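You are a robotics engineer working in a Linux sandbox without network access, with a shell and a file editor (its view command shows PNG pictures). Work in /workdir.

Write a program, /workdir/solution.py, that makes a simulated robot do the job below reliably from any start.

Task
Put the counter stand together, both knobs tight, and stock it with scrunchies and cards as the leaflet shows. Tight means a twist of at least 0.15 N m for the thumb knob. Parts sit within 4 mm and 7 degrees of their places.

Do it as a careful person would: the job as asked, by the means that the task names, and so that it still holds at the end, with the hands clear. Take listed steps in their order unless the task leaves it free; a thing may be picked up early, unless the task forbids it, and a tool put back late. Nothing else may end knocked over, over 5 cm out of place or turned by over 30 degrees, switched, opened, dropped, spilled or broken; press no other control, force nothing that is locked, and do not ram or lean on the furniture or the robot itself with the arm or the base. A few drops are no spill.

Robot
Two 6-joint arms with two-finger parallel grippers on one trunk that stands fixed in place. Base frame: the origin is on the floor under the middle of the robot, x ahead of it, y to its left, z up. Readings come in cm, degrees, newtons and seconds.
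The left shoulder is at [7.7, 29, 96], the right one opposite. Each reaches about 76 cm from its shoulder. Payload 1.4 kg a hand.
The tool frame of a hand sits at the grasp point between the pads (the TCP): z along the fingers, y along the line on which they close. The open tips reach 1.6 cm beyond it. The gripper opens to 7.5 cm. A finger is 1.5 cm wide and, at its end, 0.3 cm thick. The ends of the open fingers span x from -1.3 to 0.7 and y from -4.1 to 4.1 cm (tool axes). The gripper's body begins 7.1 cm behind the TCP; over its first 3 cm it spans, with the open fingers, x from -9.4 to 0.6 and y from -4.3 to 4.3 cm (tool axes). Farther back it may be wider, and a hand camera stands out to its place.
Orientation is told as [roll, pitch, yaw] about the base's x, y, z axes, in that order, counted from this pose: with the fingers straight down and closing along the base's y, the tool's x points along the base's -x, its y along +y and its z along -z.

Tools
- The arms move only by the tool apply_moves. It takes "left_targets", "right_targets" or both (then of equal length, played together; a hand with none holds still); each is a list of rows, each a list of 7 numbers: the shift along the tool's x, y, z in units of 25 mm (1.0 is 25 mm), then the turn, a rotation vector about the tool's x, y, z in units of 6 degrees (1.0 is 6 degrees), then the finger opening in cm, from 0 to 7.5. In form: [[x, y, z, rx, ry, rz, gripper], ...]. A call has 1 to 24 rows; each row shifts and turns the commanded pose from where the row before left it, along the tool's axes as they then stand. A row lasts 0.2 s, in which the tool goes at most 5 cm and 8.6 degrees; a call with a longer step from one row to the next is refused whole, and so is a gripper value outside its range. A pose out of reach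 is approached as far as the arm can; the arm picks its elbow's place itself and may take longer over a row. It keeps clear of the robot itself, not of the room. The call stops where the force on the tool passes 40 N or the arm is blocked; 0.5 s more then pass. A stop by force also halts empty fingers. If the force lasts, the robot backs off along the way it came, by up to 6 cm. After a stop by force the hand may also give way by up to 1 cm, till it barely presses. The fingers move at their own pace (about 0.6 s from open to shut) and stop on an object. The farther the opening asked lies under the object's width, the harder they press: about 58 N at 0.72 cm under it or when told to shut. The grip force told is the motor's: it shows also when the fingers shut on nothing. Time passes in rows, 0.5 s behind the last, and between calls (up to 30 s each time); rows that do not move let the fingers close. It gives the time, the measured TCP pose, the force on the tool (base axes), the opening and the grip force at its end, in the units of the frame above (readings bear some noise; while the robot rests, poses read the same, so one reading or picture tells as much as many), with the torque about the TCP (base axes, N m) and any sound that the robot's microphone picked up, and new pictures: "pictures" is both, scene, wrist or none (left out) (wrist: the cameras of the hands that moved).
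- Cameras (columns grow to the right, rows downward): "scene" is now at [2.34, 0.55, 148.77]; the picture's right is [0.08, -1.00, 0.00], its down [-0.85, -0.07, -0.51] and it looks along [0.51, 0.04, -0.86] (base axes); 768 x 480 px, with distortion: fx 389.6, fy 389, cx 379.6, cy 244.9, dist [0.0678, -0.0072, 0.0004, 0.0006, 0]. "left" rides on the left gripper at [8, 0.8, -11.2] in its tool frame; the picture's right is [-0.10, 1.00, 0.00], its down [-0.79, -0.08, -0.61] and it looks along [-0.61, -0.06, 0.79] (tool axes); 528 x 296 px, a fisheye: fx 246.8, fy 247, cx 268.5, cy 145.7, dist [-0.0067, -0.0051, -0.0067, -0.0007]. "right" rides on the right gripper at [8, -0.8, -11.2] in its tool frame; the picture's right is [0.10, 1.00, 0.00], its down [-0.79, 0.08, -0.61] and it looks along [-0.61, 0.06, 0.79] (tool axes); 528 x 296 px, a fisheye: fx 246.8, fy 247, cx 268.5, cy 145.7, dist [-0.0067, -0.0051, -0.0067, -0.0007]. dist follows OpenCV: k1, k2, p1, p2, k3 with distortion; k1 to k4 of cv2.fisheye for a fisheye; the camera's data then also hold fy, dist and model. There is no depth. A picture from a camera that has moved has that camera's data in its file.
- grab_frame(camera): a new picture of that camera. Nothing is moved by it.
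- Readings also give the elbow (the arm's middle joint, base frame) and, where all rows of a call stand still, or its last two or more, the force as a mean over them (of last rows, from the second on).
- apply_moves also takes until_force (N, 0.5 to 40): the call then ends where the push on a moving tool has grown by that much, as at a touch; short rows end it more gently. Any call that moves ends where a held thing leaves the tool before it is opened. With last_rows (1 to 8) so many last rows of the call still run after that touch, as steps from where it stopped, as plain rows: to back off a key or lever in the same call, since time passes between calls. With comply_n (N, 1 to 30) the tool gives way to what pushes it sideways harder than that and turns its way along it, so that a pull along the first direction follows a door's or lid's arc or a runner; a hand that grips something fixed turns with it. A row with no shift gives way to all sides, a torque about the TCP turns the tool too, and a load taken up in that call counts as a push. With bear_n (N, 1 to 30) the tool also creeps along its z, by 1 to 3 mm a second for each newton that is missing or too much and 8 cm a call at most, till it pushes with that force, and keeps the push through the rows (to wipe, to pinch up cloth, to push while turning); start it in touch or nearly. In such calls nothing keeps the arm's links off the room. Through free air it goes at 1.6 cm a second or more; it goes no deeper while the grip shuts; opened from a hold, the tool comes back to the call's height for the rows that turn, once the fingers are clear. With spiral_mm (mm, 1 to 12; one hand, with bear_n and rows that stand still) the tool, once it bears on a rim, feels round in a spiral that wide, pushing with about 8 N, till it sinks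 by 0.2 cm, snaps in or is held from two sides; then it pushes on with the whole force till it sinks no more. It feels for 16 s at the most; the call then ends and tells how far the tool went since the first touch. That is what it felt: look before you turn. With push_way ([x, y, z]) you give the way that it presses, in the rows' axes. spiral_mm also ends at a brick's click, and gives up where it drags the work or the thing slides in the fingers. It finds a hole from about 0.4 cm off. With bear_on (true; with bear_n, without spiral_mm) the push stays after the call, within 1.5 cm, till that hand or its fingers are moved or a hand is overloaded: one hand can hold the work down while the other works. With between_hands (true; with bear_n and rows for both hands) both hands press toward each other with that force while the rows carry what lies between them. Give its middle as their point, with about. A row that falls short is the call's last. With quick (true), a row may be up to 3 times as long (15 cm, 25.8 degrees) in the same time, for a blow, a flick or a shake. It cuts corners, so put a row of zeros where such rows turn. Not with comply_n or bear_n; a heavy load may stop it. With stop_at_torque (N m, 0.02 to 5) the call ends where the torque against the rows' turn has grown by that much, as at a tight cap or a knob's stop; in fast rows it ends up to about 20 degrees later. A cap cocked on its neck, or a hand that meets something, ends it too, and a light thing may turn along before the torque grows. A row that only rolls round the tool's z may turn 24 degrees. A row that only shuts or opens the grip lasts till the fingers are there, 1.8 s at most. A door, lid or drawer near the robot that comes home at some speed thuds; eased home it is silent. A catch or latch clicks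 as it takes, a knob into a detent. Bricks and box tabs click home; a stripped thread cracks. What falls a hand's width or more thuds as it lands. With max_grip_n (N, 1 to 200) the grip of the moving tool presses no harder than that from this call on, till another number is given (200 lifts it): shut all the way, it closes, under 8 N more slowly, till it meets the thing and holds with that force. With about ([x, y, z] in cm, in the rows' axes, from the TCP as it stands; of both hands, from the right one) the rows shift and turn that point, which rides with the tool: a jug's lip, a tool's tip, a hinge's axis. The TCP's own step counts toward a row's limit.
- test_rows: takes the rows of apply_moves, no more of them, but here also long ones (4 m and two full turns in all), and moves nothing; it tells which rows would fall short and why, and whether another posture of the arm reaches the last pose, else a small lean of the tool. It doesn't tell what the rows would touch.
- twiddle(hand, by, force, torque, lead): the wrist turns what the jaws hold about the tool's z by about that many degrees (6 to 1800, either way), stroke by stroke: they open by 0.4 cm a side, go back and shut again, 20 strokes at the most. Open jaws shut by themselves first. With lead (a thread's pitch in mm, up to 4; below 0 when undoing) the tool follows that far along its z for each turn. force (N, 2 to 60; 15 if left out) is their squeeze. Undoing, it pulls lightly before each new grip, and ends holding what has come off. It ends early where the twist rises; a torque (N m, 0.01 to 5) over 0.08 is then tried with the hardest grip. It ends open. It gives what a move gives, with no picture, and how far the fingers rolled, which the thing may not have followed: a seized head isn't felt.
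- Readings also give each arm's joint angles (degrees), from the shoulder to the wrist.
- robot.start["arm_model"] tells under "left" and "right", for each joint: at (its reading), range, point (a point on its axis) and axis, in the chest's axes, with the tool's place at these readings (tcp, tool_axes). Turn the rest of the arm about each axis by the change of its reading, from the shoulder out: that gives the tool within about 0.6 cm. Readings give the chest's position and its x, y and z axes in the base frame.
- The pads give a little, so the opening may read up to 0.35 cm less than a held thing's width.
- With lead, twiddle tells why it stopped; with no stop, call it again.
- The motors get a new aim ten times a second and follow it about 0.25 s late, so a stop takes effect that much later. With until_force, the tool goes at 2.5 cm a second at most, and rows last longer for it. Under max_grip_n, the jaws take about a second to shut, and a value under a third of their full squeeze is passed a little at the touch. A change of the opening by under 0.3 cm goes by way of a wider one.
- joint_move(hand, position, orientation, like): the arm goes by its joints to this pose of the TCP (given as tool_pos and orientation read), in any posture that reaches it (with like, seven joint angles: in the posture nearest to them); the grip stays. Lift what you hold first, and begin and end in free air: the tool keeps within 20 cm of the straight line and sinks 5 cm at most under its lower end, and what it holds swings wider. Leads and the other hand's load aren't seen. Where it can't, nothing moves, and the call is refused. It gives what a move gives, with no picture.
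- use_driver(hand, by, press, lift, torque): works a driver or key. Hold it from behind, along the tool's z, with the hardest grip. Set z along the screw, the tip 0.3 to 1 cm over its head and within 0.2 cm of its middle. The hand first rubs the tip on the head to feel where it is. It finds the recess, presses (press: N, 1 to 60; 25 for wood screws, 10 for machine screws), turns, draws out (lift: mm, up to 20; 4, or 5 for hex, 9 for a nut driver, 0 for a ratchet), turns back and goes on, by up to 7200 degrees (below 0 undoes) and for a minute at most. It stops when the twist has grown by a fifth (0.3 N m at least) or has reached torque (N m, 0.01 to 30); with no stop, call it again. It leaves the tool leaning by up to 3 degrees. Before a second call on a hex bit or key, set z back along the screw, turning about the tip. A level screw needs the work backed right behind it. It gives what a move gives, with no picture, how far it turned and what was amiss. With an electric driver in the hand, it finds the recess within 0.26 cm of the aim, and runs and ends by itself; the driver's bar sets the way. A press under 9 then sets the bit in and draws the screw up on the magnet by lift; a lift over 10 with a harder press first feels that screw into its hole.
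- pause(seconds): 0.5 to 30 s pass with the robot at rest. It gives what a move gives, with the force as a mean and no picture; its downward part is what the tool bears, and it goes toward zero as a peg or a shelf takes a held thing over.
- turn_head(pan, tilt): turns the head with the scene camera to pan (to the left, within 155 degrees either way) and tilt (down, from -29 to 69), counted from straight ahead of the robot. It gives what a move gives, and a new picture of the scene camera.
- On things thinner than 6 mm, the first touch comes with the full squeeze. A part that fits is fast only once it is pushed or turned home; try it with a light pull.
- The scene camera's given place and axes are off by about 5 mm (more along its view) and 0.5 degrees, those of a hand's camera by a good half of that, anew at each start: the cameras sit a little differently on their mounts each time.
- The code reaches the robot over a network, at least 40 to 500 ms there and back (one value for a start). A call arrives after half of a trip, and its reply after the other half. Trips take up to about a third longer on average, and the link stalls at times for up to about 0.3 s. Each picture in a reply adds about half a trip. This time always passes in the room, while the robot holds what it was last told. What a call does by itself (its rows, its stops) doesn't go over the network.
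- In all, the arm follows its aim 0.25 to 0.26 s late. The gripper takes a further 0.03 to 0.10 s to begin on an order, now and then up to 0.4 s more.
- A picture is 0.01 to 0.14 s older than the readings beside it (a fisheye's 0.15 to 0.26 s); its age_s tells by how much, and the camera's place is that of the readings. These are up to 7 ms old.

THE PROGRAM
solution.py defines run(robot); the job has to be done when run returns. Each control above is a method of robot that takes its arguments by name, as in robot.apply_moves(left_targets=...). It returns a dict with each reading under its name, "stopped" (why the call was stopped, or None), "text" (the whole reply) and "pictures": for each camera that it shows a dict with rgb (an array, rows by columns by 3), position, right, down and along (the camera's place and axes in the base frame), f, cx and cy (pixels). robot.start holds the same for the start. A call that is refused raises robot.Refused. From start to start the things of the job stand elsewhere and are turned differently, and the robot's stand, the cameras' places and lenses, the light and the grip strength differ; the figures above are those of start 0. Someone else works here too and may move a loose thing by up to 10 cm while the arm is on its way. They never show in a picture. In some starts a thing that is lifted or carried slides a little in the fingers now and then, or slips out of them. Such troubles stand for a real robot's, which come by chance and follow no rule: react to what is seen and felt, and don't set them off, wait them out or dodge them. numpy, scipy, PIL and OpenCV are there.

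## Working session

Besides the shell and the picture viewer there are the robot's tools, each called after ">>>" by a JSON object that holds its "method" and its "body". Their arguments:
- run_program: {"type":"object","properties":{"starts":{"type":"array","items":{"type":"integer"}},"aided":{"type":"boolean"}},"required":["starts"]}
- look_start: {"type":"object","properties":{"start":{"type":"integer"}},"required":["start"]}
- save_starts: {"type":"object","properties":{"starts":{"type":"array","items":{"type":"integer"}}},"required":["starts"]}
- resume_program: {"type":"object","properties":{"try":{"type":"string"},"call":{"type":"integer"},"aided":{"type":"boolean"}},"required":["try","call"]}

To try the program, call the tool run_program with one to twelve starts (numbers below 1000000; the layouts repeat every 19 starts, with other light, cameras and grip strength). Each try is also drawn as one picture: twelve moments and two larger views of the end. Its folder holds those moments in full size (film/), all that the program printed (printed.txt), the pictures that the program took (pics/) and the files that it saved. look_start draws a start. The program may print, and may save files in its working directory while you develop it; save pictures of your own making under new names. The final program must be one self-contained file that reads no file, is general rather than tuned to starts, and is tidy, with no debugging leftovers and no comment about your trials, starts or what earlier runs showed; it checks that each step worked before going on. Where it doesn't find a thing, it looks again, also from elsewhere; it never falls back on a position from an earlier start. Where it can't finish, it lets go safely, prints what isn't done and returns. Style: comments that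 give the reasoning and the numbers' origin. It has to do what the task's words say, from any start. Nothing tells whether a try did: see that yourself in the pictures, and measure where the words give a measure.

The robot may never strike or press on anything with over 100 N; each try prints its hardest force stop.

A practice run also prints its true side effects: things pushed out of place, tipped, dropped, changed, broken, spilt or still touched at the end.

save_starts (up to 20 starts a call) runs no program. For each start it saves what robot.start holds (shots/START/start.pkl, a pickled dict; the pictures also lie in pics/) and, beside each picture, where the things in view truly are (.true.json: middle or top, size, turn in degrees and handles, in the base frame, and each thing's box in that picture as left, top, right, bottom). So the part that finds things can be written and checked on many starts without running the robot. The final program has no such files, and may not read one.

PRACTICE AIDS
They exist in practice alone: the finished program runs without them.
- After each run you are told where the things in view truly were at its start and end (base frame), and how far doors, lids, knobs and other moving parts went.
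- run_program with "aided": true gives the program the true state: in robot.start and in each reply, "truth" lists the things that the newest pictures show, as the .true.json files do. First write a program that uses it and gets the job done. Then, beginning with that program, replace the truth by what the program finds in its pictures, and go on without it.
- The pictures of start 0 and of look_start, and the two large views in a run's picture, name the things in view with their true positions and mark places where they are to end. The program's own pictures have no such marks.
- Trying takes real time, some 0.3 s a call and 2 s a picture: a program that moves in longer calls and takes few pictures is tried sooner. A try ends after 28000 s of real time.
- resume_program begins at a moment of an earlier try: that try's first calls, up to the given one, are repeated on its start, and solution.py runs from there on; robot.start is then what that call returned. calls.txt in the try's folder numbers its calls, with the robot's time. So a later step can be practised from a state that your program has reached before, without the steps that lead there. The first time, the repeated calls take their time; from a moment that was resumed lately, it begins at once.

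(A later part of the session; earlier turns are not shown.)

View /tmp/m1.png

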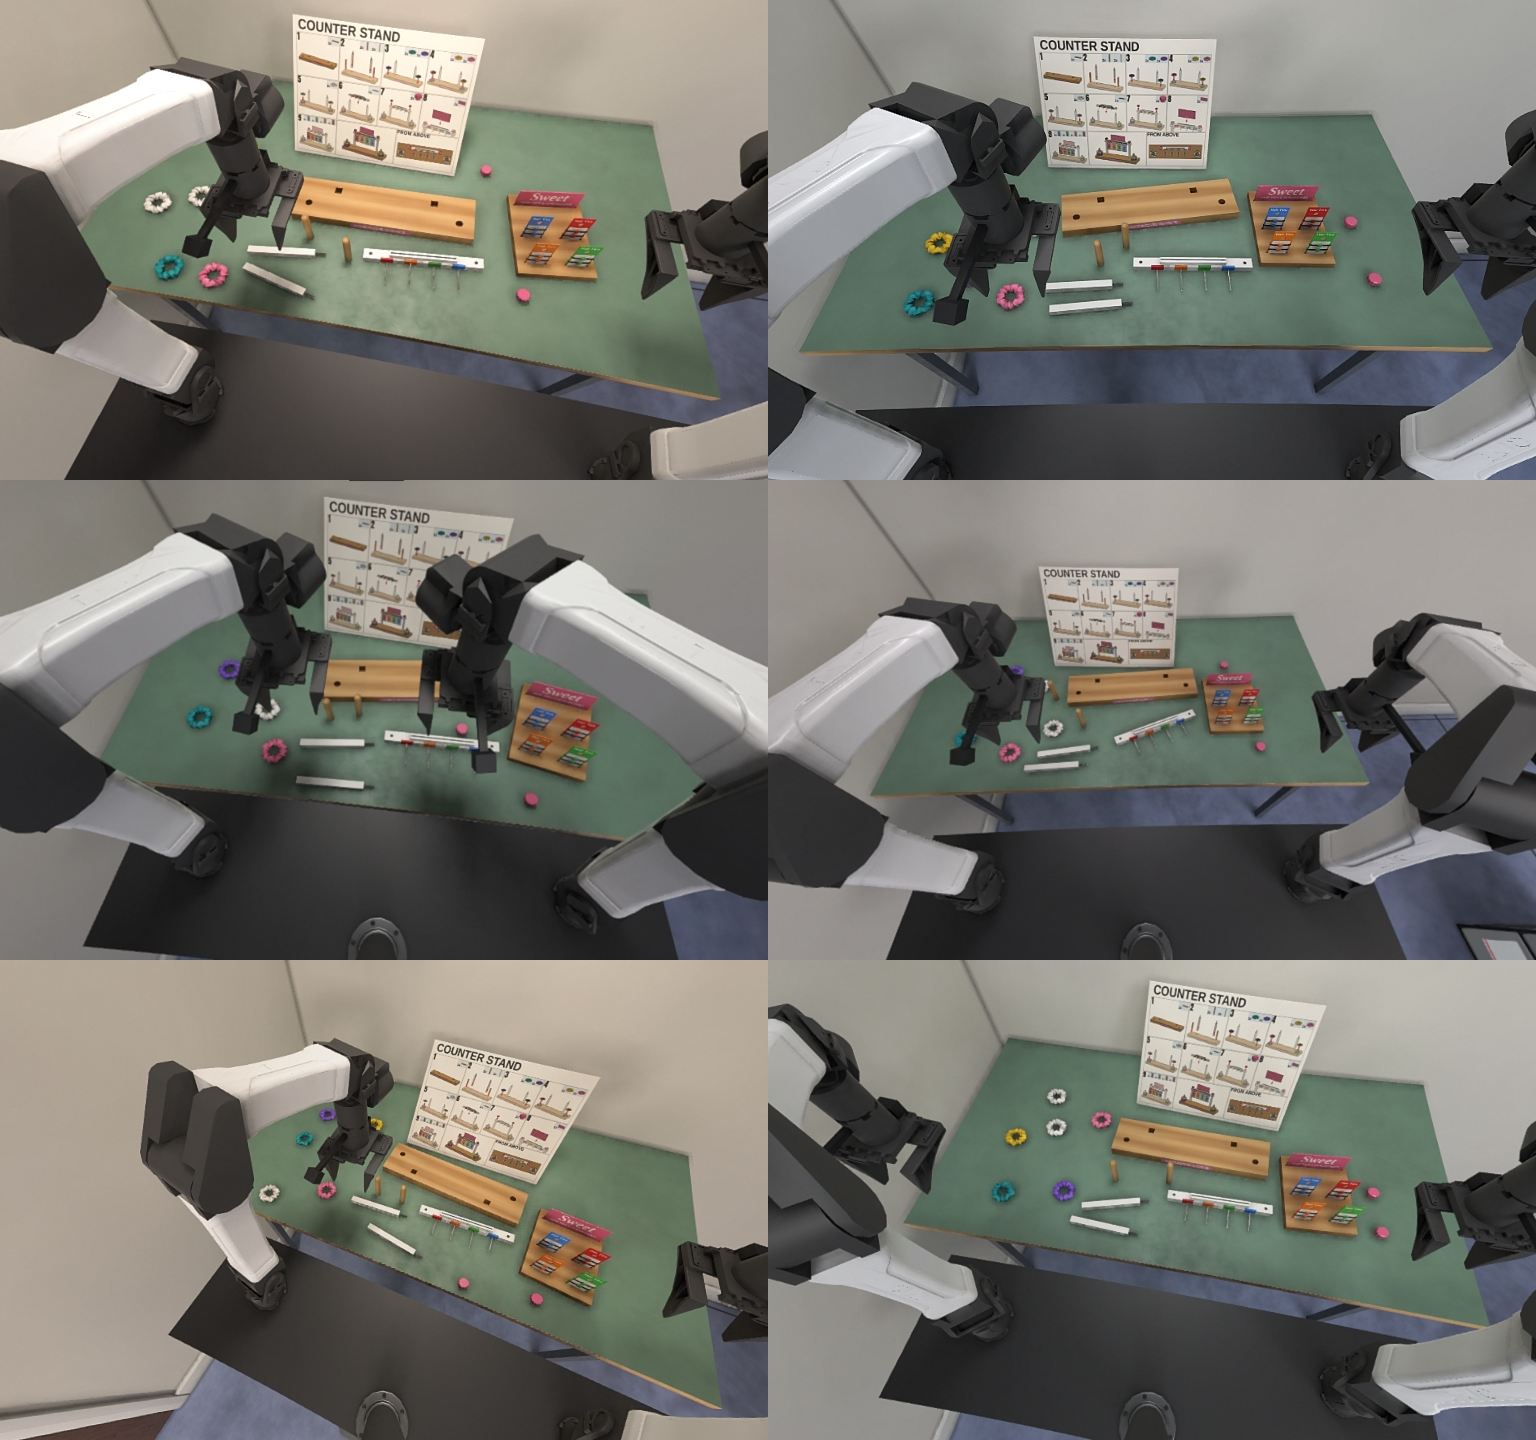

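View /tmp/m2.png

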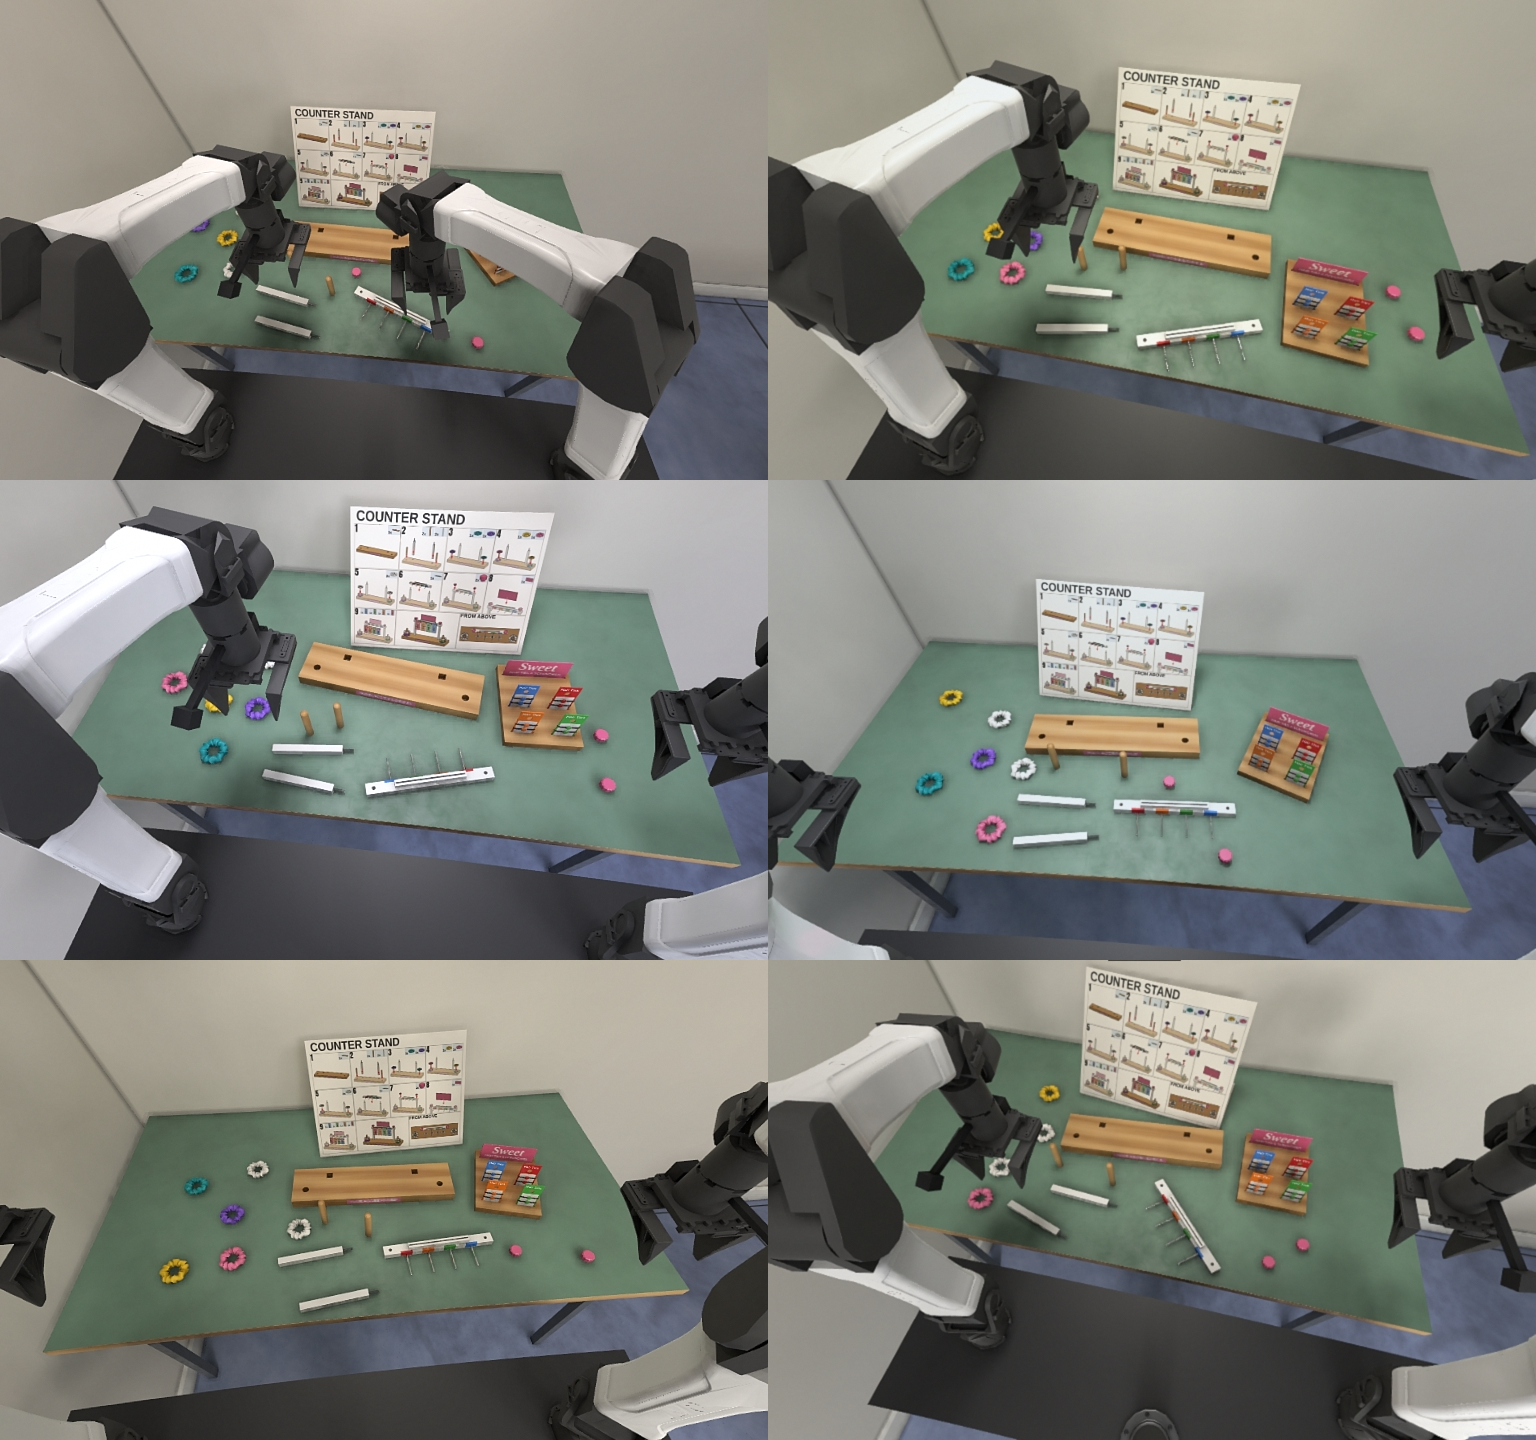

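```bash
cd /workdir; python3 -c "
import json,pickle
for i in range(10,19):
    T={}
    for c in ['scene','left','right']:
        for t in json.load(open(f'shots/{i}/pics/000_{c}.true.json'))['things']:
            T[(t['name'],tuple(t['centre']))]=t
    s=pickle.load(open(f'shots/{i}/start.pkl','rb'))
    print('==',i,s['left_tool_pos'],s['right_tool_pos'],s['head pan, tilt'], s['pictures']['scene']['f'],s['pictures']['scene']['position'],s['pictures']['left']['f'])
    by={}
    for k,t in T.items(): by.setdefault(t['name'],[]).append(t)
    for n,ts in by.items():
        if n=='hang card': continue
        print('  ',n.split()[-1] if 'card' not in n else n,' '.join('(%g,%g,%g|%g)'%(*t['centre'],t['yaw']) for t in ts))
"
```

```text
== 10 [32.0, 23.2, 96.39] [29.03, -41.37, 96.16] [23.0, 60.0] 285.5 [  1.71   2.68 148.65] 246.8
   plinth (56.3,2.6,75.3|85)
   upright (31.3,11.4,74.8|80) (39.5,19.4,74.8|93)
   post (44.1,21.9,78.4|-100) (44.1,14.1,78.4|-119)
   rail (41.5,-4.9,75.3|-88)
   header card (53.3,-30.7,77.6|-96)
   scrunchie (67.5,51.6,74.7|-139) (38.9,36.6,74.7|44) (31.2,51.7,74.7|-85) (54.3,53.3,74.7|-89) (69.6,34.1,74.7|-76)
== 11 [24.42, 48.39, 98.53] [27.8, -43.75, 95.97] [10.6, 62.8] 326.8 [  1.79   1.19 148.32] 246.8
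   plinth (58.8,-0.4,75.3|-92)
   upright (31.7,17.4,74.8|87) (38.5,16.1,74.8|106)
   post (45.8,17.8,78.4|-91) (47.7,3.8,78.4|-94)
   rail (40.6,-9.7,75.3|-90)
   header card (57.8,-32.9,77.6|-87)
   scrunchie (39.9,30.2,74.7|70) (64.8,26.3,74.7|3) (71.3,41.8,74.7|74) (36.8,45.5,74.7|-39) (54.4,48.5,74.7|-121)
== 12 [31.31, 24.08, 96.28] [27.13, -4.44, 96.44] [5.3, 54.8] 305.9 [  2.81   0.68 149.29] 246.8
   plinth (56.7,12.6,75.3|-92)
   upright (29.4,26.4,74.8|79) (37.8,28.9,74.8|78)
   post (47.1,28.8,78.4|-72) (40.2,17.1,78.4|-83)
   rail (33.6,-0.4,75.3|-113)
   header card (65.9,-24.8,77.6|-60)
   scrunchie (60.4,62.6,74.7|63) (56.2,39.2,74.7|-3) (67.3,50.6,74.7|103) (42.9,58.4,74.7|6) (55.9,52,74.7|-137)
== 13 [32.55, 22.36, 100.31] [29.6, -40.37, 96.08] [10.2, 55.0] 370.1 [  2.7    1.32 149.28] 246.8
   plinth (56.9,2.8,75.3|-92)
   upright (30.5,21.2,74.8|100) (39,22.3,74.8|95)
   post (45.6,24.4,78.4|-59) (47.5,15.3,78.4|-110)
   rail (31.6,-4.8,75.3|-71)
   header card (52.7,-30.1,77.6|-95)
   scrunchie (50.4,39.4,74.7|-82) (40.9,40.2,74.7|-173) (67.8,29.8,74.7|26) (39.7,52,74.7|-35) (51.1,48.7,74.7|-78)
== 14 [31.67, 23.68, 99.94] [29.67, -40.4, 96.13] [6.4, 59.7] 389.2 [  2.23   0.77 148.69] 246.8
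   plinth (58.1,4.4,75.3|-98)
   upright (30.5,19.5,74.8|83) (38.2,19.1,74.8|95)
   post (42.4,20.8,78.4|-96) (45,14.5,78.4|-66)
   rail (36.1,-5.2,75.3|105)
   header card (62.3,-28.5,77.6|-88)
   scrunchie (47.2,33.8,74.7|-174) (52.1,54.6,74.7|-50) (62.6,49,74.7|-114) (35.7,40,74.7|53) (48,42.9,74.7|-13)
== 15 [21.81, 51.09, 96.28] [29.39, -40.72, 95.87] [4.0, 49.3] 386.2 [  3.37   0.56 150.04] 246.8
   plinth (63.8,13,75.3|-88)
   upright (36.2,21.4,74.8|98) (44.7,23.3,74.8|89)
   post (54.3,25.7,78.4|-59) (53,9.4,78.4|-87)
   rail (42.1,-2.5,75.3|-88)
   header card (68.4,-31.7,77.6|-114)
   scrunchie (55.3,43.5,74.7|-65) (37.7,35.6,74.7|-25) (67.9,43.6,74.7|6) (47.8,52.9,74.7|-53) (74.6,59,74.7|5)
== 16 [26.68, 45.79, 102.31] [26.06, -46.98, 100.24] [-5.9, 53.5] 356.5 [  2.93  -0.78 149.46] 246.8
   plinth (64.5,-5.6,75.3|-92)
   upright (33.5,4.1,74.8|97) (44.6,9.4,74.8|97)
   post (54.3,7.3,78.4|-97) (49.6,-3.2,78.4|-61)
   rail (41.9,-19.6,75.3|-87)
   header card (69.6,-43.2,77.6|-105)
   scrunchie (58.6,30.4,74.7|115) (45.9,28.5,74.7|168) (73.4,25.6,74.7|-55) (68.9,41,74.7|-155) (44,40.6,74.7|54)
== 17 [29.32, 34.73, 96.2] [31.18, -36.23, 96.05] [12.4, 61.5] 344.2 [  1.91   1.43 148.48] 246.8
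   plinth (59.2,15.3,75.3|-86)
   upright (31,34.6,74.8|70) (39.5,25.7,74.8|85)
   post (47.7,34.9,78.4|-62) (45.1,20.1,78.4|-55)
   rail (35.7,2.4,75.3|-140)
   header card (64.2,-19.4,77.6|-92)
   scrunchie (46.6,61.8,74.7|77) (34,50.3,74.7|167) (56.6,42.5,74.7|101) (55.7,57.6,74.7|-167) (71,45.8,74.7|91)
== 18 [24.19, 48.65, 96.19] [28.03, -43.82, 98.93] [10.2, 60.2] 331.0 [  2.11   1.21 148.63] 246.8
   plinth (59.7,-0.5,75.3|-89)
   upright (29,10.9,74.8|78) (37.4,14.8,74.8|80)
   post (48.2,4.2,78.4|-86) (48.3,8.4,78.4|-86)
   rail (38.3,-10,75.3|-90)
   header card (56.6,-35.6,77.6|-88)
   scrunchie (37.2,42.2,74.7|72) (75.7,35.2,74.7|23) (73,25,74.7|152) (33.7,29.9,74.7|168) (63,36.5,74.7|-173)
```

```bash
mkdir -p /workdir/dev && cd /workdir/dev && cat > probe_base.py <<'EOF'
import numpy as np, cv2, pickle, time, os
from scipy.spatial.transform import Rotation as Rot
R0=np.diag([-1.,1,-1])
def rv(v): return Rot.from_rotvec(v).as_matrix()
def logr(R): return Rot.from_matrix(R).as_rotvec()
def rpy(o): return Rot.from_euler('xyz',o,degrees=True).as_matrix()@R0
def to_rpy(R): return Rot.from_matrix(R@R0.T).as_euler('xyz',degrees=True)
class Rec:
    def __init__(s,robot): s.r=robot; s.log=[('start',{},robot.start)]; s.last=robot.start; s.Refused=robot.Refused; s.start=robot.start
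    def __getattr__(s,n):
        def f(**k):
            t=time.time(); o=getattr(s.r,n)(**k); o['real']=time.time()-t
            s.log.append((n,k,o))
            if 'left_tool_pos' in o: s.last=o
            return o
        return f
    def save(s): pickle.dump(s.log,open('log.pkl','wb'))
def pose(o,h): return np.array(o[h+'_tool_pos']),rpy(o[h+'_orientation'])
def rows(p0,Ra,p1,Rb,g,step=2.5,turn=7):
    w=logr(Ra.T@Rb); n=max(1,int(np.ceil(max(np.linalg.norm(p1-p0)/step,np.degrees(np.linalg.norm(w))/turn))))
    out=[]
    for i in range(n):
        R=Ra@rv(w*i/n)
        out.append([*map(float,R.T@(p1-p0)/n/2.5),*map(float,np.degrees(w)/n/6),g])
    return out
EOF
cat probe_base.py > ../solution.py; cat >> ../solution.py <<'EOF'
def run(robot):
    r=Rec(robot)
    print(os.getcwd())
    def show(tag,o,h='left'): print(tag,o['t'],o[h+'_tool_pos'],o[h+'_orientation'],o[h+'_contact_force'],o[h+'_joint angles'],o['stopped'],round(o['real'],2))
    try:
        o=r.apply_moves(left_targets=[[0,0,0,0,0,0,7.5]]); print(o['text']); print({k:v for k,v in o.items() if k not in('text','truth')})
        for i in range(3): show('zero',r.apply_moves(left_targets=[[0,0,0,0,0,0,7.5]]))
        show('fwd10',r.apply_moves(left_targets=[[-1,0,0,0,0,0,7.5]]*4))
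        for i in range(2): show('zero',r.apply_moves(left_targets=[[0,0,0,0,0,0,7.5]]))
        show('pause',r.pause(seconds=2))
        for i in range(8): show('back1mm',r.apply_moves(left_targets=[[0.04,0,0,0,0,0,7.5]]))
        for i in range(8): show('left1mm',r.apply_moves(left_targets=[[0,0.04,0,0,0,0,7.5]]))
        for i in range(8): show('right1mm',r.apply_moves(left_targets=[[0,-0.04,0,0,0,0,7.5]]))
        for i in range(8): show('up2mm',r.apply_moves(left_targets=[[0,0,-0.08,0,0,0,7.5]]))
        for i in range(8): show('down2mm',r.apply_moves(left_targets=[[0,0,0.08,0,0,0,7.5]]))
        o=r.test_rows(left_targets=[[-4,0,0,0,0,0,7.5]]*4); print(o)
        o=r.joint_move(hand='left',position=[20,55,100],orientation=[0,0,0]); print(o['text'])
        show('jm',o)
        o=r.joint_move(hand='right',position=[20,-55,100],orientation=[0,0,0]); show('jm',o,'right')
        o=r.turn_head(pan=0,tilt=50); print(o['text'],o['real'])
        o=r.grab_frame(camera='left'); print({k:v for k,v in o.items() if k not in('pictures',)})
    finally: r.save()
EOF
```

```text
(no output)
```

>>> {"method": "run_program", "body": {"starts": [7], "aided": true}}

```text
start 7: the program ran to its end; ended at 66 s after 53 calls; force stops 0; side effects: none; picture: runs/002_start7/film.png
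truly, at the start (base frame, cm): stand plinth middle [64.0, -0.6, 75.3], turned -83.0 degrees; stand upright middle [37.7, 11.5, 74.8], turned 95.0 degrees; scrunchie post middle [53.1, 4.8, 78.4], turned -126.0 degrees; stand upright middle [42.5, 13.7, 74.8], turned 93.0 degrees; scrunchie post middle [48.5, 10.4, 78.4], turned -111.0 degrees; hook rail middle [45.1, -10.1, 75.3], turned -91.0 degrees; header card middle [65.6, -33.4, 77.6], turned -91.0 degrees; hang card middle [56.9, -37.4, 78.8], turned -91.0 degrees; hang card middle [50.4, -28.9, 78.8], turned -91.0 degrees; hang card middle [50.3, -37.3, 78.8], turned -91.0 degrees; hang card middle [57.0, -29.0, 78.8], turned -91.0 degrees; stand scrunchie middle [45.7, 37.8, 74.7], turned -81.0 degrees; stand scrunchie middle [40.3, 28.7, 74.7], turned 80.0 degrees; stand scrunchie middle [67.6, 37.2, 74.7], turned 36.0 degrees; stand scrunchie middle [39.1, 46.9, 74.7], turned 151.0 degrees; stand scrunchie middle [54.0, 47.2, 74.7], turned 134.0 degrees
truly, at the end (base frame, cm): stand plinth middle [64.0, -0.6, 75.3], turned -83.0 degrees; stand upright middle [37.7, 11.5, 74.8], turned 95.0 degrees; scrunchie post middle [53.1, 4.8, 78.4], turned -126.0 degrees; stand upright middle [42.5, 13.7, 74.8], turned 93.0 degrees; scrunchie post middle [48.5, 10.4, 78.4], turned -111.0 degrees; hook rail middle [45.1, -10.1, 75.3], turned -91.0 degrees; header card middle [65.6, -33.4, 77.6], turned -91.0 degrees; hang card middle [56.9, -37.4, 78.8], turned -91.0 degrees; hang card middle [50.4, -28.9, 78.8], turned -91.0 degrees; hang card middle [50.3, -37.3, 78.8], turned -91.0 degrees; hang card middle [57.0, -29.0, 78.8], turned -91.0 degrees; stand scrunchie middle [45.7, 37.8, 74.7], turned -81.0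 degrees; stand scrunchie middle [40.3, 28.7, 74.7], turned 80.0 degrees; stand scrunchie middle [67.6, 37.2, 74.7], turned 36.0 degrees; stand scrunchie middle [39.1, 46.9, 74.7], turned 151.0 degrees; stand scrunchie middle [54.0, 47.2, 74.7], turned 134.0 degrees
e: 0.1
right_joint angles: [-53.5, 8.3, 0.0, 91.2, 80.7, 90.3, -53.4]
right_elbow: [9.59, -34.59, 122.16]
chest position: [-0.01, -0.0, 95.99]
chest axes: [[1.0, 0.0, 0.0], [0.0, 1.0, 0.0], [0.0, 0.0, 1.0]]
head pan, tilt: [0.0, 50.1] 2.656134605407715
{'stopped': None, 'text': 'taken', 'taken': '', 'truth': [{'name': 'stand plinth', 'centre': [64.0, -0.6, 75.3], 'size': [42.0, 11.0, 2.6], 'yaw': -83.0, 'tilt': 0, 'foot_top_z': [74.0, 76.6]}, {'name': 'stand upright', 'centre': [37.7, 11.5, 74.8], 'size': [1.6, 1.6, 17.2], 'yaw': 95.0, 'tilt': 90, 'foot_top_z': [74.0, 75.6]}, {'name': 'scrunchie post', 'centre': [53.1, 4.8, 78.4], 'size': [1.6, 1.6, 8.8], 'yaw': -126.0, 'tilt': 0, 'foot_top_z': [74.0, 82.8]}, {'name': 'stand upright', 'centre': [42.5, 13.7, 74.8], 'size': [1.6, 1.6, 17.2], 'yaw': 93.0, 'tilt': 90, 'foot_top_z': [74.0, 75.6]}, {'name': 'scrunchie post', 'centre': [48.5, 10.4, 78.4], 'size': [1.6, 1.6, 8.8], 'yaw': -111.0, 'tilt': 0, 'foot_top_z': [74.0, 82.8]}, {'name': 'hook rail', 'centre': [45.1, -10.1, 75.3], 'size': [26.2, 7.8, 2.7], 'yaw': -91.0, 'tilt': 0, 'foot_top_z': [74.0, 76.7]}, {'name': 'header card', 'centre': [65.6, -33.4, 77.6], 'size': [14.0, 0.2, 6.0], 'yaw': -91.0, 'tilt': 3, 'foot_top_z': [74.6, 80.6]}, {'name': 'hang card', 'centre': [56.9, -37.4, 78.8], 'size': [4.4, 0.8, 8.5], 'yaw': -91.0, 'tilt': 3, 'foot_top_z': [74.6, 83.1]}, {'name': 'hang card', 'centre': [50.4, -28.9, 78.8], 'size': [4.4, 0.8, 8.5], 'yaw': -91.0, 'tilt': 3, 'foot_top_z': [74.6, 83.1]}, {'name': 'hang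 card', 'centre': [50.3, -37.3, 78.8], 'size': [4.4, 0.8, 8.5], 'yaw': -91.0, 'tilt': 3, 'foot_top_z': [74.6, 83.1]}, {'name': 'hang card', 'centre': [57.0, -29.0, 78.8], 'size': [4.4, 0.8, 8.5], 'yaw': -91.0, 'tilt': 3, 'foot_top_z': [74.6, 83.1]}, {'name': 'stand scrunchie', 'centre': [45.7, 37.8, 74.7], 'size': [5.9, 5.6, 1.4], 'yaw': -81.0, 'tilt': 0, 'foot_top_z': [74.0, 75.4]}, {'name': 'stand scrunchie', 'centre': [40.3, 28.7, 74.7], 'size': [5.9, 5.6, 1.4], 'yaw': 80.0, 'tilt': 0, 'foot_top_z': [74.0, 75.4]}, {'name': 'stand scrunchie', 'centre': [67.6, 37.2, 74.7], 'size': [5.9, 5.6, 1.4], 'yaw': 36.0, 'tilt': 0, 'foot_top_z': [74.0, 75.4]}, {'name': 'stand scrunchie', 'centre': [39.1, 46.9, 74.7], 'size': [5.9, 5.6, 1.4], 'yaw': 151.0, 'tilt': 0, 'foot_top_z': [74.0, 75.4]}, {'name': 'stand scrunchie', 'centre': [54.0, 47.2, 74.7], 'size': [5.9, 5.6, 1.4], 'yaw': 134.0, 'tilt': 0, 'foot_top_z': [74.0, 75.4]}], 'real': 1.9749369621276855}
```

```bash
cd /workdir; ls -la runs/002_start7 runs/002_start7/*/ .; cut -c1-260 runs/002_start7/printed.txt | head -80 | grep -v "^right_\|^chest"
```

```text
.:
total 32
drwxr-xr-x  7 agent agent 4096 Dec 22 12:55 .
drwxr-xr-x 22 root  root  4096 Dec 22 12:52 ..
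drwxr-xr-x  2 agent agent 4096 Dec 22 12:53 dev
drwxr-xr-x  2 agent agent 4096 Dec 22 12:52 pics
drwxr-xr-x  3 agent agent 4096 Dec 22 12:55 runs
drwxr-xr-x 21 agent agent 4096 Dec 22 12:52 shots
-rw-r--r--  1 agent agent 2784 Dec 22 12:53 solution.py
drwxr-xr-x  3 agent agent 4096 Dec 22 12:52 start0

runs/002_start7:
total 5052
drwxr-xr-x 4 agent agent    4096 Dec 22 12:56 .
drwxr-xr-x 3 agent agent    4096 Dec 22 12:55 ..
-rw-r--r-- 1 agent agent    1137 Jan  1  1970 calls.txt
drwxr-xr-x 2 agent agent    4096 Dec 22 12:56 film
-rw-r--r-- 1 agent agent 1276288 Jan  1  1970 film.png
-rw-r--r-- 1 agent agent 3852091 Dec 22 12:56 log.pkl
drwxr-xr-x 2 agent agent    4096 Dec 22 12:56 pics
-rw-r--r-- 1 agent agent   14116 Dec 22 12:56 printed.txt
-rw-r--r-- 1 agent agent    2784 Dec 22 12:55 solution.py

runs/002_start7/film/:
total 2668
drwxr-xr-x 2 agent agent   4096 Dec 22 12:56 .
drwxr-xr-x 4 agent agent   4096 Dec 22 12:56 ..
-rw-r--r-- 1 agent agent 236270 Jan  1  1970 00_0s.png
-rw-r--r-- 1 agent agent 229498 Jan  1  1970 01_6s.png
-rw-r--r-- 1 agent agent 229650 Jan  1  1970 02_12s.png
-rw-r--r-- 1 agent agent 229340 Jan  1  1970 03_23s.png
-rw-r--r-- 1 agent agent 229390 Jan  1  1970 04_28s.png
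-rw-r--r-- 1 agent agent 229343 Jan  1  1970 05_34s.png
-rw-r--r-- 1 agent agent 229421 Jan  1  1970 06_40s.png
-rw-r--r-- 1 agent agent 230455 Jan  1  1970 07_46s.png
-rw-r--r-- 1 agent agent 229818 Jan  1  1970 08_52s.png
-rw-r--r-- 1 agent agent 206863 Jan  1  1970 09_63s.png
-rw-r--r-- 1 agent agent 207642 Jan  1  1970 10_65s.png
-rw-r--r-- 1 agent agent 207763 Jan  1  1970 11_66s.png

runs/002_start7/pics/:
total 1452
drwxr-xr-x 2 agent agent   4096 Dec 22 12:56 .
drwxr-xr-x 4 agent agent   4096 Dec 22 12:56 ..
-rw-r--r-- 1 agent agent    276 Jan  1  1970 000_left.json
-rw-r--r-- 1 agent agent 191978 Jan  1  1970 000_left.png
-rw-r--r-- 1 agent agent    277 Jan  1  1970 000_right.json
-rw-r--r-- 1 agent agent 189833 Jan  1  1970 000_right.png
-rw-r--r-- 1 agent agent    270 Jan  1  1970 000_scene.json
-rw-r--r-- 1 agent agent 456505 Jan  1  1970 000_scene.png
-rw-r--r-- 1 agent agent    271 Jan  1  1970 063_scene.json
-rw-r--r-- 1 agent agent 425398 Jan  1  1970 063_scene.png
-rw-r--r-- 1 agent agent    274 Jan  1  1970 064_left.json
-rw-r--r-- 1 agent agent 186924 Jan  1  1970 064_left.png
/workdir/runs/002_start7
t: 1.0
left_tool_pos: [27.99, 18.58, 101.48]
left_orientation: [0.4, -0.4, 0.0]
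left_contact_force: [-0.5, 0.0, 0.3]
left_mean force: [0.26, -0.28, 0.29]
left_ft_torque: [0.03, 0.04, -0.02]
left_gripper_width: 7.51
left_grip_force: 0.0
left_joint angles: [23.7, 3.5, 0.0, 93.0, 83.2, 90.5, 23.7]
left_elbow: [9.0, 28.67, 122.33]
left joints allow a turn about the tool's z of: [150.0, -90.0]
head pan, tilt: [-0.3, 56.0]
{'stopped': None, 't': 1.0, 'left_tool_pos': [27.99, 18.58, 101.48], 'left_orientation': [0.4, -0.4, 0.0], 'left_contact_force': [-0.5, 0.0, 0.3], 'left_mean force': [0.26, -0.28, 0.29], 'left_ft_torque': [0.03, 0.04, -0.02], 'left_gripper_width': 7.51, 'left_
zero 2.1 [27.99, 18.58, 101.48] [0.4, -0.4, 0.0] [-1.1, 0.0, -0.1] [23.7, 3.5, 0.0, 93.0, 83.2, 90.5, 23.7] None 0.85
zero 3.3 [27.99, 18.58, 101.48] [0.4, -0.4, 0.0] [0.2, 0.6, 0.6] [23.7, 3.5, 0.0, 93.0, 83.2, 90.5, 23.7] None 0.86
zero 4.5 [27.98, 18.58, 101.48] [0.4, -0.4, 0.0] [0.1, -0.1, 0.3] [23.7, 3.5, 0.0, 93.0, 83.2, 90.5, 23.7] None 1.03
fwd10 6.3 [36.96, 18.35, 101.47] [0.3, -1.0, 0.0] [-6.3, 0.9, -4.7] [18.5, 22.8, 0.0, 69.1, 87.3, 90.6, 18.5] None 1.51
zero 7.5 [36.98, 18.35, 101.47] [0.3, -1.0, 0.0] [-5.5, 1.3, -2.4] [18.5, 22.8, 0.0, 69.1, 87.3, 90.6, 18.5] None 1.32
zero 8.7 [36.98, 18.35, 101.47] [0.3, -1.0, 0.0] [-6.0, 1.3, -2.8] [18.5, 22.8, 0.0, 69.0, 87.3, 90.6, 18.5] None 1.02
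pause 11.7 [37.0, 18.36, 101.48] [0.3, -1.0, 0.0] [-5.4, 0.9, -3.1] [18.5, 22.8, 0.0, 69.0, 87.3, 90.6, 18.5] None 2.19
back1mm 12.9 [36.94, 18.36, 101.5] [0.3, -0.9, 0.0] [0.8, -0.4, 0.5] [18.5, 22.7, 0.0, 69.0, 87.4, 90.6, 18.4] None 1.35
back1mm 14.1 [36.94, 18.4, 101.5] [0.3, -0.9, 0.0] [0.3, -1.4, 1.2] [18.4, 22.7, 0.0, 69.0, 87.5, 90.6, 18.4] None 0.9
back1mm 15.2 [36.91, 18.42, 101.47] [0.3, -0.8, 0.0] [3.4, -1.8, 2.8] [18.4, 22.7, 0.0, 69.1, 87.4, 90.6, 18.4] None 0.89
back1mm 16.4 [36.91, 18.43, 101.46] [0.3, -0.8, 0.0] [1.8, -1.5, 2.0] [18.4, 22.7, 0.0, 69.1, 87.5, 90.6, 18.4] None 0.93
back1mm 17.6 [36.73, 18.49, 101.26] [0.5, -0.3, -0.1] [4.2, -0.2, 2.3] [18.4, 22.7, 0.0, 69.7, 87.5, 90.6, 18.4] None 0.65
back1mm 18.8 [36.63, 18.46, 101.19] [0.5, -0.1, -0.1] [7.6, -1.9, 3.0] [18.5, 22.7, 0.0, 69.9, 87.4, 90.6, 18.4] None 1.28
back1mm 19.9 [36.5, 18.53, 101.14] [0.6, 0.1, -0.1] [4.2, -2.6, 2.6] [18.5, 22.5, 0.0, 70.3, 87.4, 90.6, 18.4] None 0.7
back1mm 21.1 [36.38, 18.46, 101.14] [0.6, 0.1, -0.2] [5.8, -1.8, 3.8] [18.6, 22.3, 0.0, 70.6, 87.4, 90.6, 18.4] None 0.67
left1mm 22.3 [36.35, 18.59, 101.16] [0.6, 0.2, -0.1] [6.8, -2.3, 3.9] [18.4, 22.2, 0.0, 70.8, 87.4, 90.6, 18.4] None 0.62
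left1mm 23.5 [36.33, 18.66, 101.11] [0.7, 0.3, -0.1] [3.8, -1.8, 1.9] [18.3, 22.2, 0.0, 70.9, 87.4, 90.6, 18.3] None 0.77
left1mm 24.7 [36.33, 18.67, 101.11] [0.7, 0.3, -0.1] [4.0, -2.6, 2.3] [18.3, 22.2, 0.0, 70.9, 87.4, 90.6, 18.3] None 1.63
left1mm 25.9 [36.36, 18.77, 101.16] [0.7, 0.3, 0.0] [5.3, -2.7, 2.1] [18.1, 22.1, 0.0, 70.9, 87.4, 90.6, 18.1] None 1.25
left1mm 27.2 [36.34, 18.92, 101.1] [0.6, 0.2, 0.0] [9.5, -4.0, 4.3] [17.9, 21.8, 0.0, 71.4, 87.1, 90.5, 17.9] None 1.44
left1mm 28.5 [36.31, 18.95, 101.12] [0.6, 0.0, 0.0] [4.8, -1.7, 1.4] [17.9, 21.6, 0.0, 71.6, 87.0, 90.6, 17.9] None 1.1
left1mm 29.7 [36.28, 19.15, 101.14] [0.6, 0.1, 0.1] [1.6, -1.8, -0.3] [17.6, 21.4, 0.0, 71.9, 86.9, 90.6, 17.7] None 1.24
left1mm 30.9 [36.31, 19.2, 101.13] [0.6, 0.0, 0.1] [2.2, -1.4, 0.3] [17.5, 21.4, 0.0, 71.9, 86.9, 90.6, 17.6] None 0.71
right1mm 32.1 [36.3, 19.18, 101.13] [0.6, 0.0, 0.1] [3.3, -2.9, 2.0] [17.5, 21.4, 0.0, 71.9, 86.9, 90.6, 17.6] None 0.67
right1mm 33.2 [36.29, 19.17, 101.13] [0.6, 0.0, 0.1] [2.6, -1.3, 1.0] [17.6, 21.4, 0.0, 71.9, 86.9, 90.6, 17.7] None 0.8
right1mm 34.4 [36.28, 19.12, 101.13] [0.6, 0.0, 0.0] [2.0, -2.2, 0.0] [17.7, 21.4, 0.0, 71.9, 86.9, 90.6, 17.7] None 0.73
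right1mm 35.6 [36.29, 19.1, 101.13] [0.6, 0.0, 0.0] [1.9, -0.6, 0.6] [17.7, 21.4, 0.0, 71.9, 86.9, 90.6, 17.7] None 1.11
right1mm 36.8 [36.26, 19.04, 101.11] [0.6, 0.0, -0.1] [1.2, -0.4, -0.7] [17.8, 21.4, 0.0, 71.9, 86.9, 90.5, 17.7] None 0.62
right1mm 37.9 [36.25, 19.02, 101.12] [0.6, 0.0, -0.1] [1.7, -0.1, 0.3] [17.9, 21.4, 0.0, 71.9, 86.9, 90.5, 17.7] None 0.64
right1mm 39.1 [36.26, 18.97, 101.14] [0.6, 0.0, -0.1] [0.6, 1.1, -0.8] [17.9, 21.4, 0.0, 71.9, 86.9, 90.5, 17.9] None 1.27
right1mm 40.2 [36.23, 18.89, 101.14] [0.6, 0.0, -0.1] [2.3, -1.1, 1.4] [18.0, 21.4, 0.0, 71.9, 86.9, 90.5, 18.0] None 1.27
up2mm 41.4 [36.3, 18.82, 101.35] [0.5, -0.3, -0.1] [-3.6, 2.6, -3.4] [18.1, 21.4, 0.0, 71.3, 87.1, 90.5, 18.0] None 1.31
up2mm 42.6 [36.32, 18.78, 101.48] [0.4, -0.5, -0.1] [-5.2, 3.3, -4.3] [18.2, 21.4, 0.0, 71.0, 87.3, 90.5, 18.1] None 1.03
up2mm 43.8 [36.33, 18.8, 101.56] [0.4, -0.5, -0.1] [-2.4, 0.9, -2.5] [18.2, 21.4, 0.0, 70.8, 87.5, 90.5, 18.1] None 0.88
up2mm 44.9 [36.33, 18.78, 101.65] [0.3, -0.5, -0.1] [2.5, 0.4, 0.4] [18.1, 21.4, 0.0, 70.7, 87.5, 90.5, 18.0] None 1.24
up2mm 46.1 [36.32, 18.78, 101.65] [0.4, -0.5, -0.1] [0.9, 0.1, -0.3] [18.2, 21.4, 0.0, 70.7, 87.6, 90.5, 18.1] None 1.36
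up2mm 47.3 [36.31, 18.78, 101.66] [0.4, -0.5, -0.1] [0.6, 1.0, -1.5] [18.2, 21.4, 0.0, 70.6, 87.6, 90.5, 18.1] None 1.4
up2mm 48.5 [36.3, 18.79, 101.76] [0.3, -0.8, -0.1] [5.0, -0.9, 1.7] [18.2, 21.2, 0.0, 70.6, 87.6, 90.5, 18.1] None 1.44
up2mm 49.6 [36.29, 18.78, 101.76] [0.3, -0.7, -0.1] [2.1, -0.5, 1.3] [18.2, 21.2, 0.0, 70.6, 87.6, 90.5, 18.1] None 1.49
down2mm 50.8 [36.29, 18.8, 101.74] [0.3, -0.8, -0.1] [5.8, -2.0, 3.3] [18.2, 21.0, 0.0, 70.9, 87.4, 90.5, 18.1] None 1.16
down2mm 52.0 [36.26, 18.83, 101.48] [0.3, -0.7, -0.1] [5.5, -1.3, 2.1] [18.2, 20.9, 0.0, 71.6, 86.9, 90.5, 18.1] None 1.32
down2mm 53.2 [36.19, 18.84, 101.35] [0.3, -0.7, -0.1] [4.5, -1.4, 1.5] [18.2, 20.7, 0.0, 72.2, 86.5, 90.5, 18.1] None 1.51
down2mm 54.4 [36.21, 18.8, 101.14] [0.3, -0.7, -0.1] [4.1, -1.8, 1.6] [18.2, 20.7, 0.0, 72.7, 86.0, 90.5, 18.1] None 1.51
down2mm 55.5 [36.18, 18.79, 100.93] [0.3, -0.7, -0.1] [5.1, -0.1, 2.0] [18.2, 20.5, 0.0, 73.5, 85.4, 90.5, 18.1] None 1.51
down2mm 56.7 [36.23, 18.76, 100.74] [0.3, -0.8, -0.1] [5.6, -1.1, 3.2] [18.2, 20.5, 0.0, 73.9, 84.9, 90.5, 18.1] None 1.51
down2mm 57.9 [36.29, 18.79, 100.54] [0.3, -0.8, -0.1] [5.8, -1.8, 2.5] [18.2, 20.5, 0.0, 74.3, 84.5, 90.5, 18.1] None 1.64
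down2mm 59.1 [36.21, 18.78, 100.37] [0.3, -0.7, -0.1] [5.6, -1.4, 2.7] [18.2, 20.4, 0.0, 75.0, 84.1, 90.5, 18.1] None 1.55
{'stopped': None, 'text': 'left hand would fall short: row 1, 2, 3, 4 (row 1: joint 4 at its end (1 is at the shoulder); short by 6.1 cm and 0.0 degrees; no clear posture reaches the last pose from here)', 'left hand would fall short': 'row 1, 2, 3, 4 (row 1: 
t: 61.5
left_tool_pos: [20.12, 55.38, 99.95]
left_orientation: [0.7, 0.5, 0.0]
left_contact_force: [3.8, 5.4, 2.9]
left_ft_torque: [0.06, 0.07, 0.05]
left_gripper_width: 7.51
left_grip_force: 0.0
```

View /workdir/runs/002_start7/film.png

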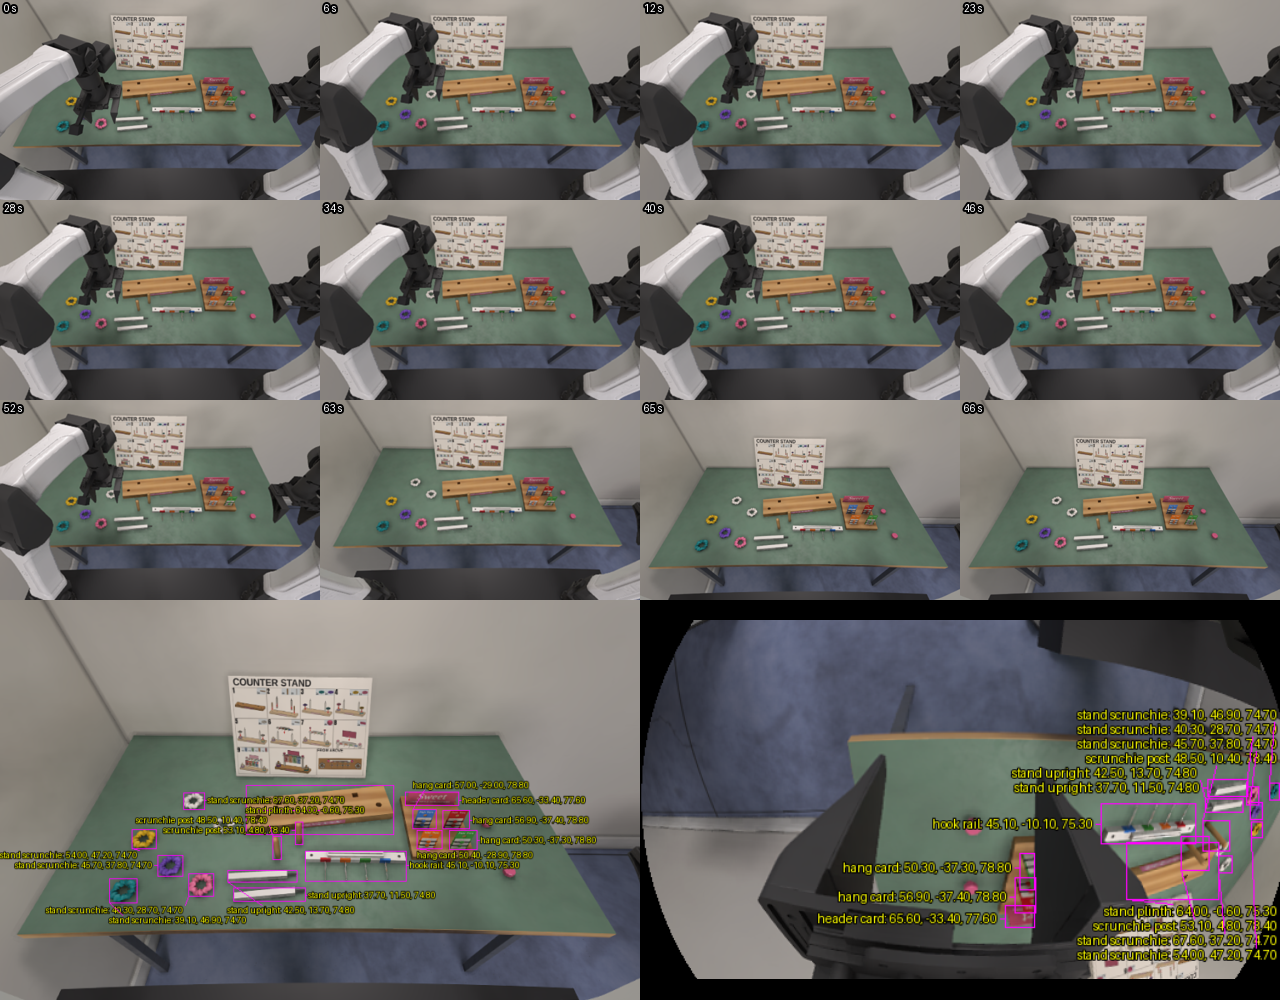

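```bash
cd /workdir; cat > /tmp/a.py <<'EOF'
import pickle,numpy as np,sys
sys.path.insert(0,'dev')
from probe_base import *
np.set_printoptions(precision=3,suppress=True,linewidth=200)
for st in (0,5,9):
  s=pickle.load(open(f'shots/{st}/start.pkl','rb'))
  for h in ('left','right'):
    m=s['arm_model'][h]
    P=np.array(m['point']);A=np.array(m['axis']);tcp=np.array(m['tcp']);T=np.array(m['tool_axes']).T
    goal=np.array([0,0,0,90,0,90,0.])
    for j in range(7):
        if j==2: continue
        R=rv(A[j]/np.linalg.norm(A[j])*np.radians(goal[j]-m['at'][j]))
        for k in range(j+1,7):
            P[k]=P[j]+R@(P[k]-P[j]);A[k]=R@A[k]
        tcp=P[j]+R@(tcp-P[j]);T=R@T
    if st==0: print(h);print(np.c_[P,A])
    print(tcp,T.ravel())
    p,R=pose(s,h);c=s['pictures'][h]
    print('cam',R.T@(c['position']-p),R.T@c['right'],R.T@c['down'],R.T@c['along'],c['f'],c['cx'],c['cy'],c['fy'],c['dist'])
for st in range(19):
  s=pickle.load(open(f'shots/{st}/start.pkl','rb'))
  c=s['pictures']['scene'];d=s['pictures']['left'];print(c['f'],c['fy'],c['cx'],c['cy'],c['dist'],d['f'],d['cx'],d['cy'])
EOF
python3 /tmp/a.py
```

```text
left
[[ 6.    30.    -4.09   0.     0.    -1.   ]
 [ 8.002 29.999  0.     0.     1.     0.   ]
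 [ 8.002 29.999  0.     0.     0.     0.   ]
 [ 7.998 29.991 26.397  0.     1.    -0.   ]
 [32.499 29.997 32.399  0.     1.    -0.   ]
 [39.894 29.995 36.346 -0.    -0.     1.   ]
 [43.43  29.998 32.402 -1.     0.    -0.   ]]
[56.527 29.999 27.996] [ 0.  0.  1.  0.  1. -0. -1. -0.  0.]
cam [  7.98    0.708 -11.128] [-0.101  0.995 -0.002] [-0.786 -0.081 -0.613] [-0.61 -0.06  0.79] 246.8 268.5 145.7 247.0 [-0.007 -0.005 -0.007 -0.001]
right
[[  6.    -30.     -4.09    0.      0.      1.   ]
 [  8.003 -29.997  -0.      0.      1.      0.   ]
 [  8.003 -29.997  -0.      0.      0.      0.   ]
 [  8.003 -29.996  26.398   0.      1.      0.   ]
 [ 32.498 -30.002  32.405   0.      1.      0.   ]
 [ 39.902 -30.     36.357   0.     -0.     -1.   ]
 [ 43.428 -30.003  32.408   1.     -0.      0.   ]]
[ 56.53  -29.997  28.013] [ 0. -0.  1. -0.  1. -0. -1. -0.  0.]
cam [  8.036  -0.81  -11.181] [ 0.096  0.995 -0.001] [-0.787  0.075 -0.613] [-0.61  0.06  0.79] 246.8 268.5 145.7 247.0 [-0.007 -0.005 -0.007 -0.001]
[56.528 29.996 27.995] [-0.  0.  1.  0.  1. -0. -1. -0. -0.]
cam [  8.123   0.763 -11.108] [-0.098  0.995  0.   ] [-0.786 -0.077 -0.613] [-0.61  -0.061  0.79 ] 246.8 268.5 145.7 247.0 [-0.007 -0.005 -0.007 -0.001]
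[ 56.53  -29.995  27.984] [-0. -0.  1.  0.  1. -0. -1.  0. -0.]
cam [  8.046  -0.719 -11.211] [0.097 0.995 0.001] [-0.787  0.078 -0.612] [-0.609  0.059  0.791] 246.8 268.5 145.7 247.0 [-0.007 -0.005 -0.007 -0.001]
[56.538 29.998 27.998] [-0.  0.  1. -0.  1. -0. -1. -0. -0.]
cam [  8.058   0.853 -11.116] [-0.097  0.995  0.   ] [-0.787 -0.077 -0.612] [-0.609 -0.06   0.791] 246.8 268.5 145.7 247.0 [-0.007 -0.005 -0.007 -0.001]
[ 56.521 -30.002  28.012] [ 0. -0.  1. -0.  1.  0. -1.  0.  0.]
cam [  7.975  -0.727 -11.205] [0.098 0.995 0.001] [-0.787  0.078 -0.612] [-0.609  0.059  0.791] 246.8 268.5 145.7 247.0 [-0.007 -0.005 -0.007 -0.001]
389.6 389.0 379.6 244.9 [ 0.068 -0.007  0.     0.001  0.   ] 246.8 268.5 145.7
372.4 371.8 379.6 244.9 [ 0.068 -0.007  0.     0.001  0.   ] 246.8 268.5 145.7
286.5 286.1 379.6 244.9 [ 0.068 -0.007  0.     0.001  0.   ] 246.8 268.5 145.7
361.0 360.4 379.6 244.9 [ 0.068 -0.007  0.     0.001  0.   ] 246.8 268.5 145.7
337.0 336.4 379.6 244.9 [ 0.068 -0.007  0.     0.001  0.   ] 246.8 268.5 145.7
282.8 282.3 379.6 244.9 [ 0.068 -0.007  0.     0.001  0.   ] 246.8 268.5 145.7
377.2 376.6 379.6 244.9 [ 0.068 -0.007  0.     0.001  0.   ] 246.8 268.5 145.7
391.0 390.4 379.6 244.9 [ 0.068 -0.007  0.     0.001  0.   ] 246.8 268.5 145.7
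342.2 341.7 379.6 244.9 [ 0.068 -0.007  0.     0.001  0.   ] 246.8 268.5 145.7
284.3 283.8 379.6 244.9 [ 0.068 -0.007  0.     0.001  0.   ] 246.8 268.5 145.7
285.5 285.0 379.6 244.9 [ 0.068 -0.007  0.     0.001  0.   ] 246.8 268.5 145.7
326.8 326.2 379.6 244.9 [ 0.068 -0.007  0.     0.001  0.   ] 246.8 268.5 145.7
305.9 305.4 379.6 244.9 [ 0.068 -0.007  0.     0.001  0.   ] 246.8 268.5 145.7
370.1 369.5 379.6 244.9 [ 0.068 -0.007  0.     0.001  0.   ] 246.8 268.5 145.7
389.2 388.5 379.6 244.9 [ 0.068 -0.007  0.     0.001  0.   ] 246.8 268.5 145.7
386.2 385.6 379.6 244.9 [ 0.068 -0.007  0.     0.001  0.   ] 246.8 268.5 145.7
356.5 356.0 379.6 244.9 [ 0.068 -0.007  0.     0.001  0.   ] 246.8 268.5 145.7
344.2 343.7 379.6 244.9 [ 0.068 -0.007  0.     0.001  0.   ] 246.8 268.5 145.7
331.0 330.5 379.6 244.9 [ 0.068 -0.007  0.     0.001  0.   ] 246.8 268.5 145.7
```

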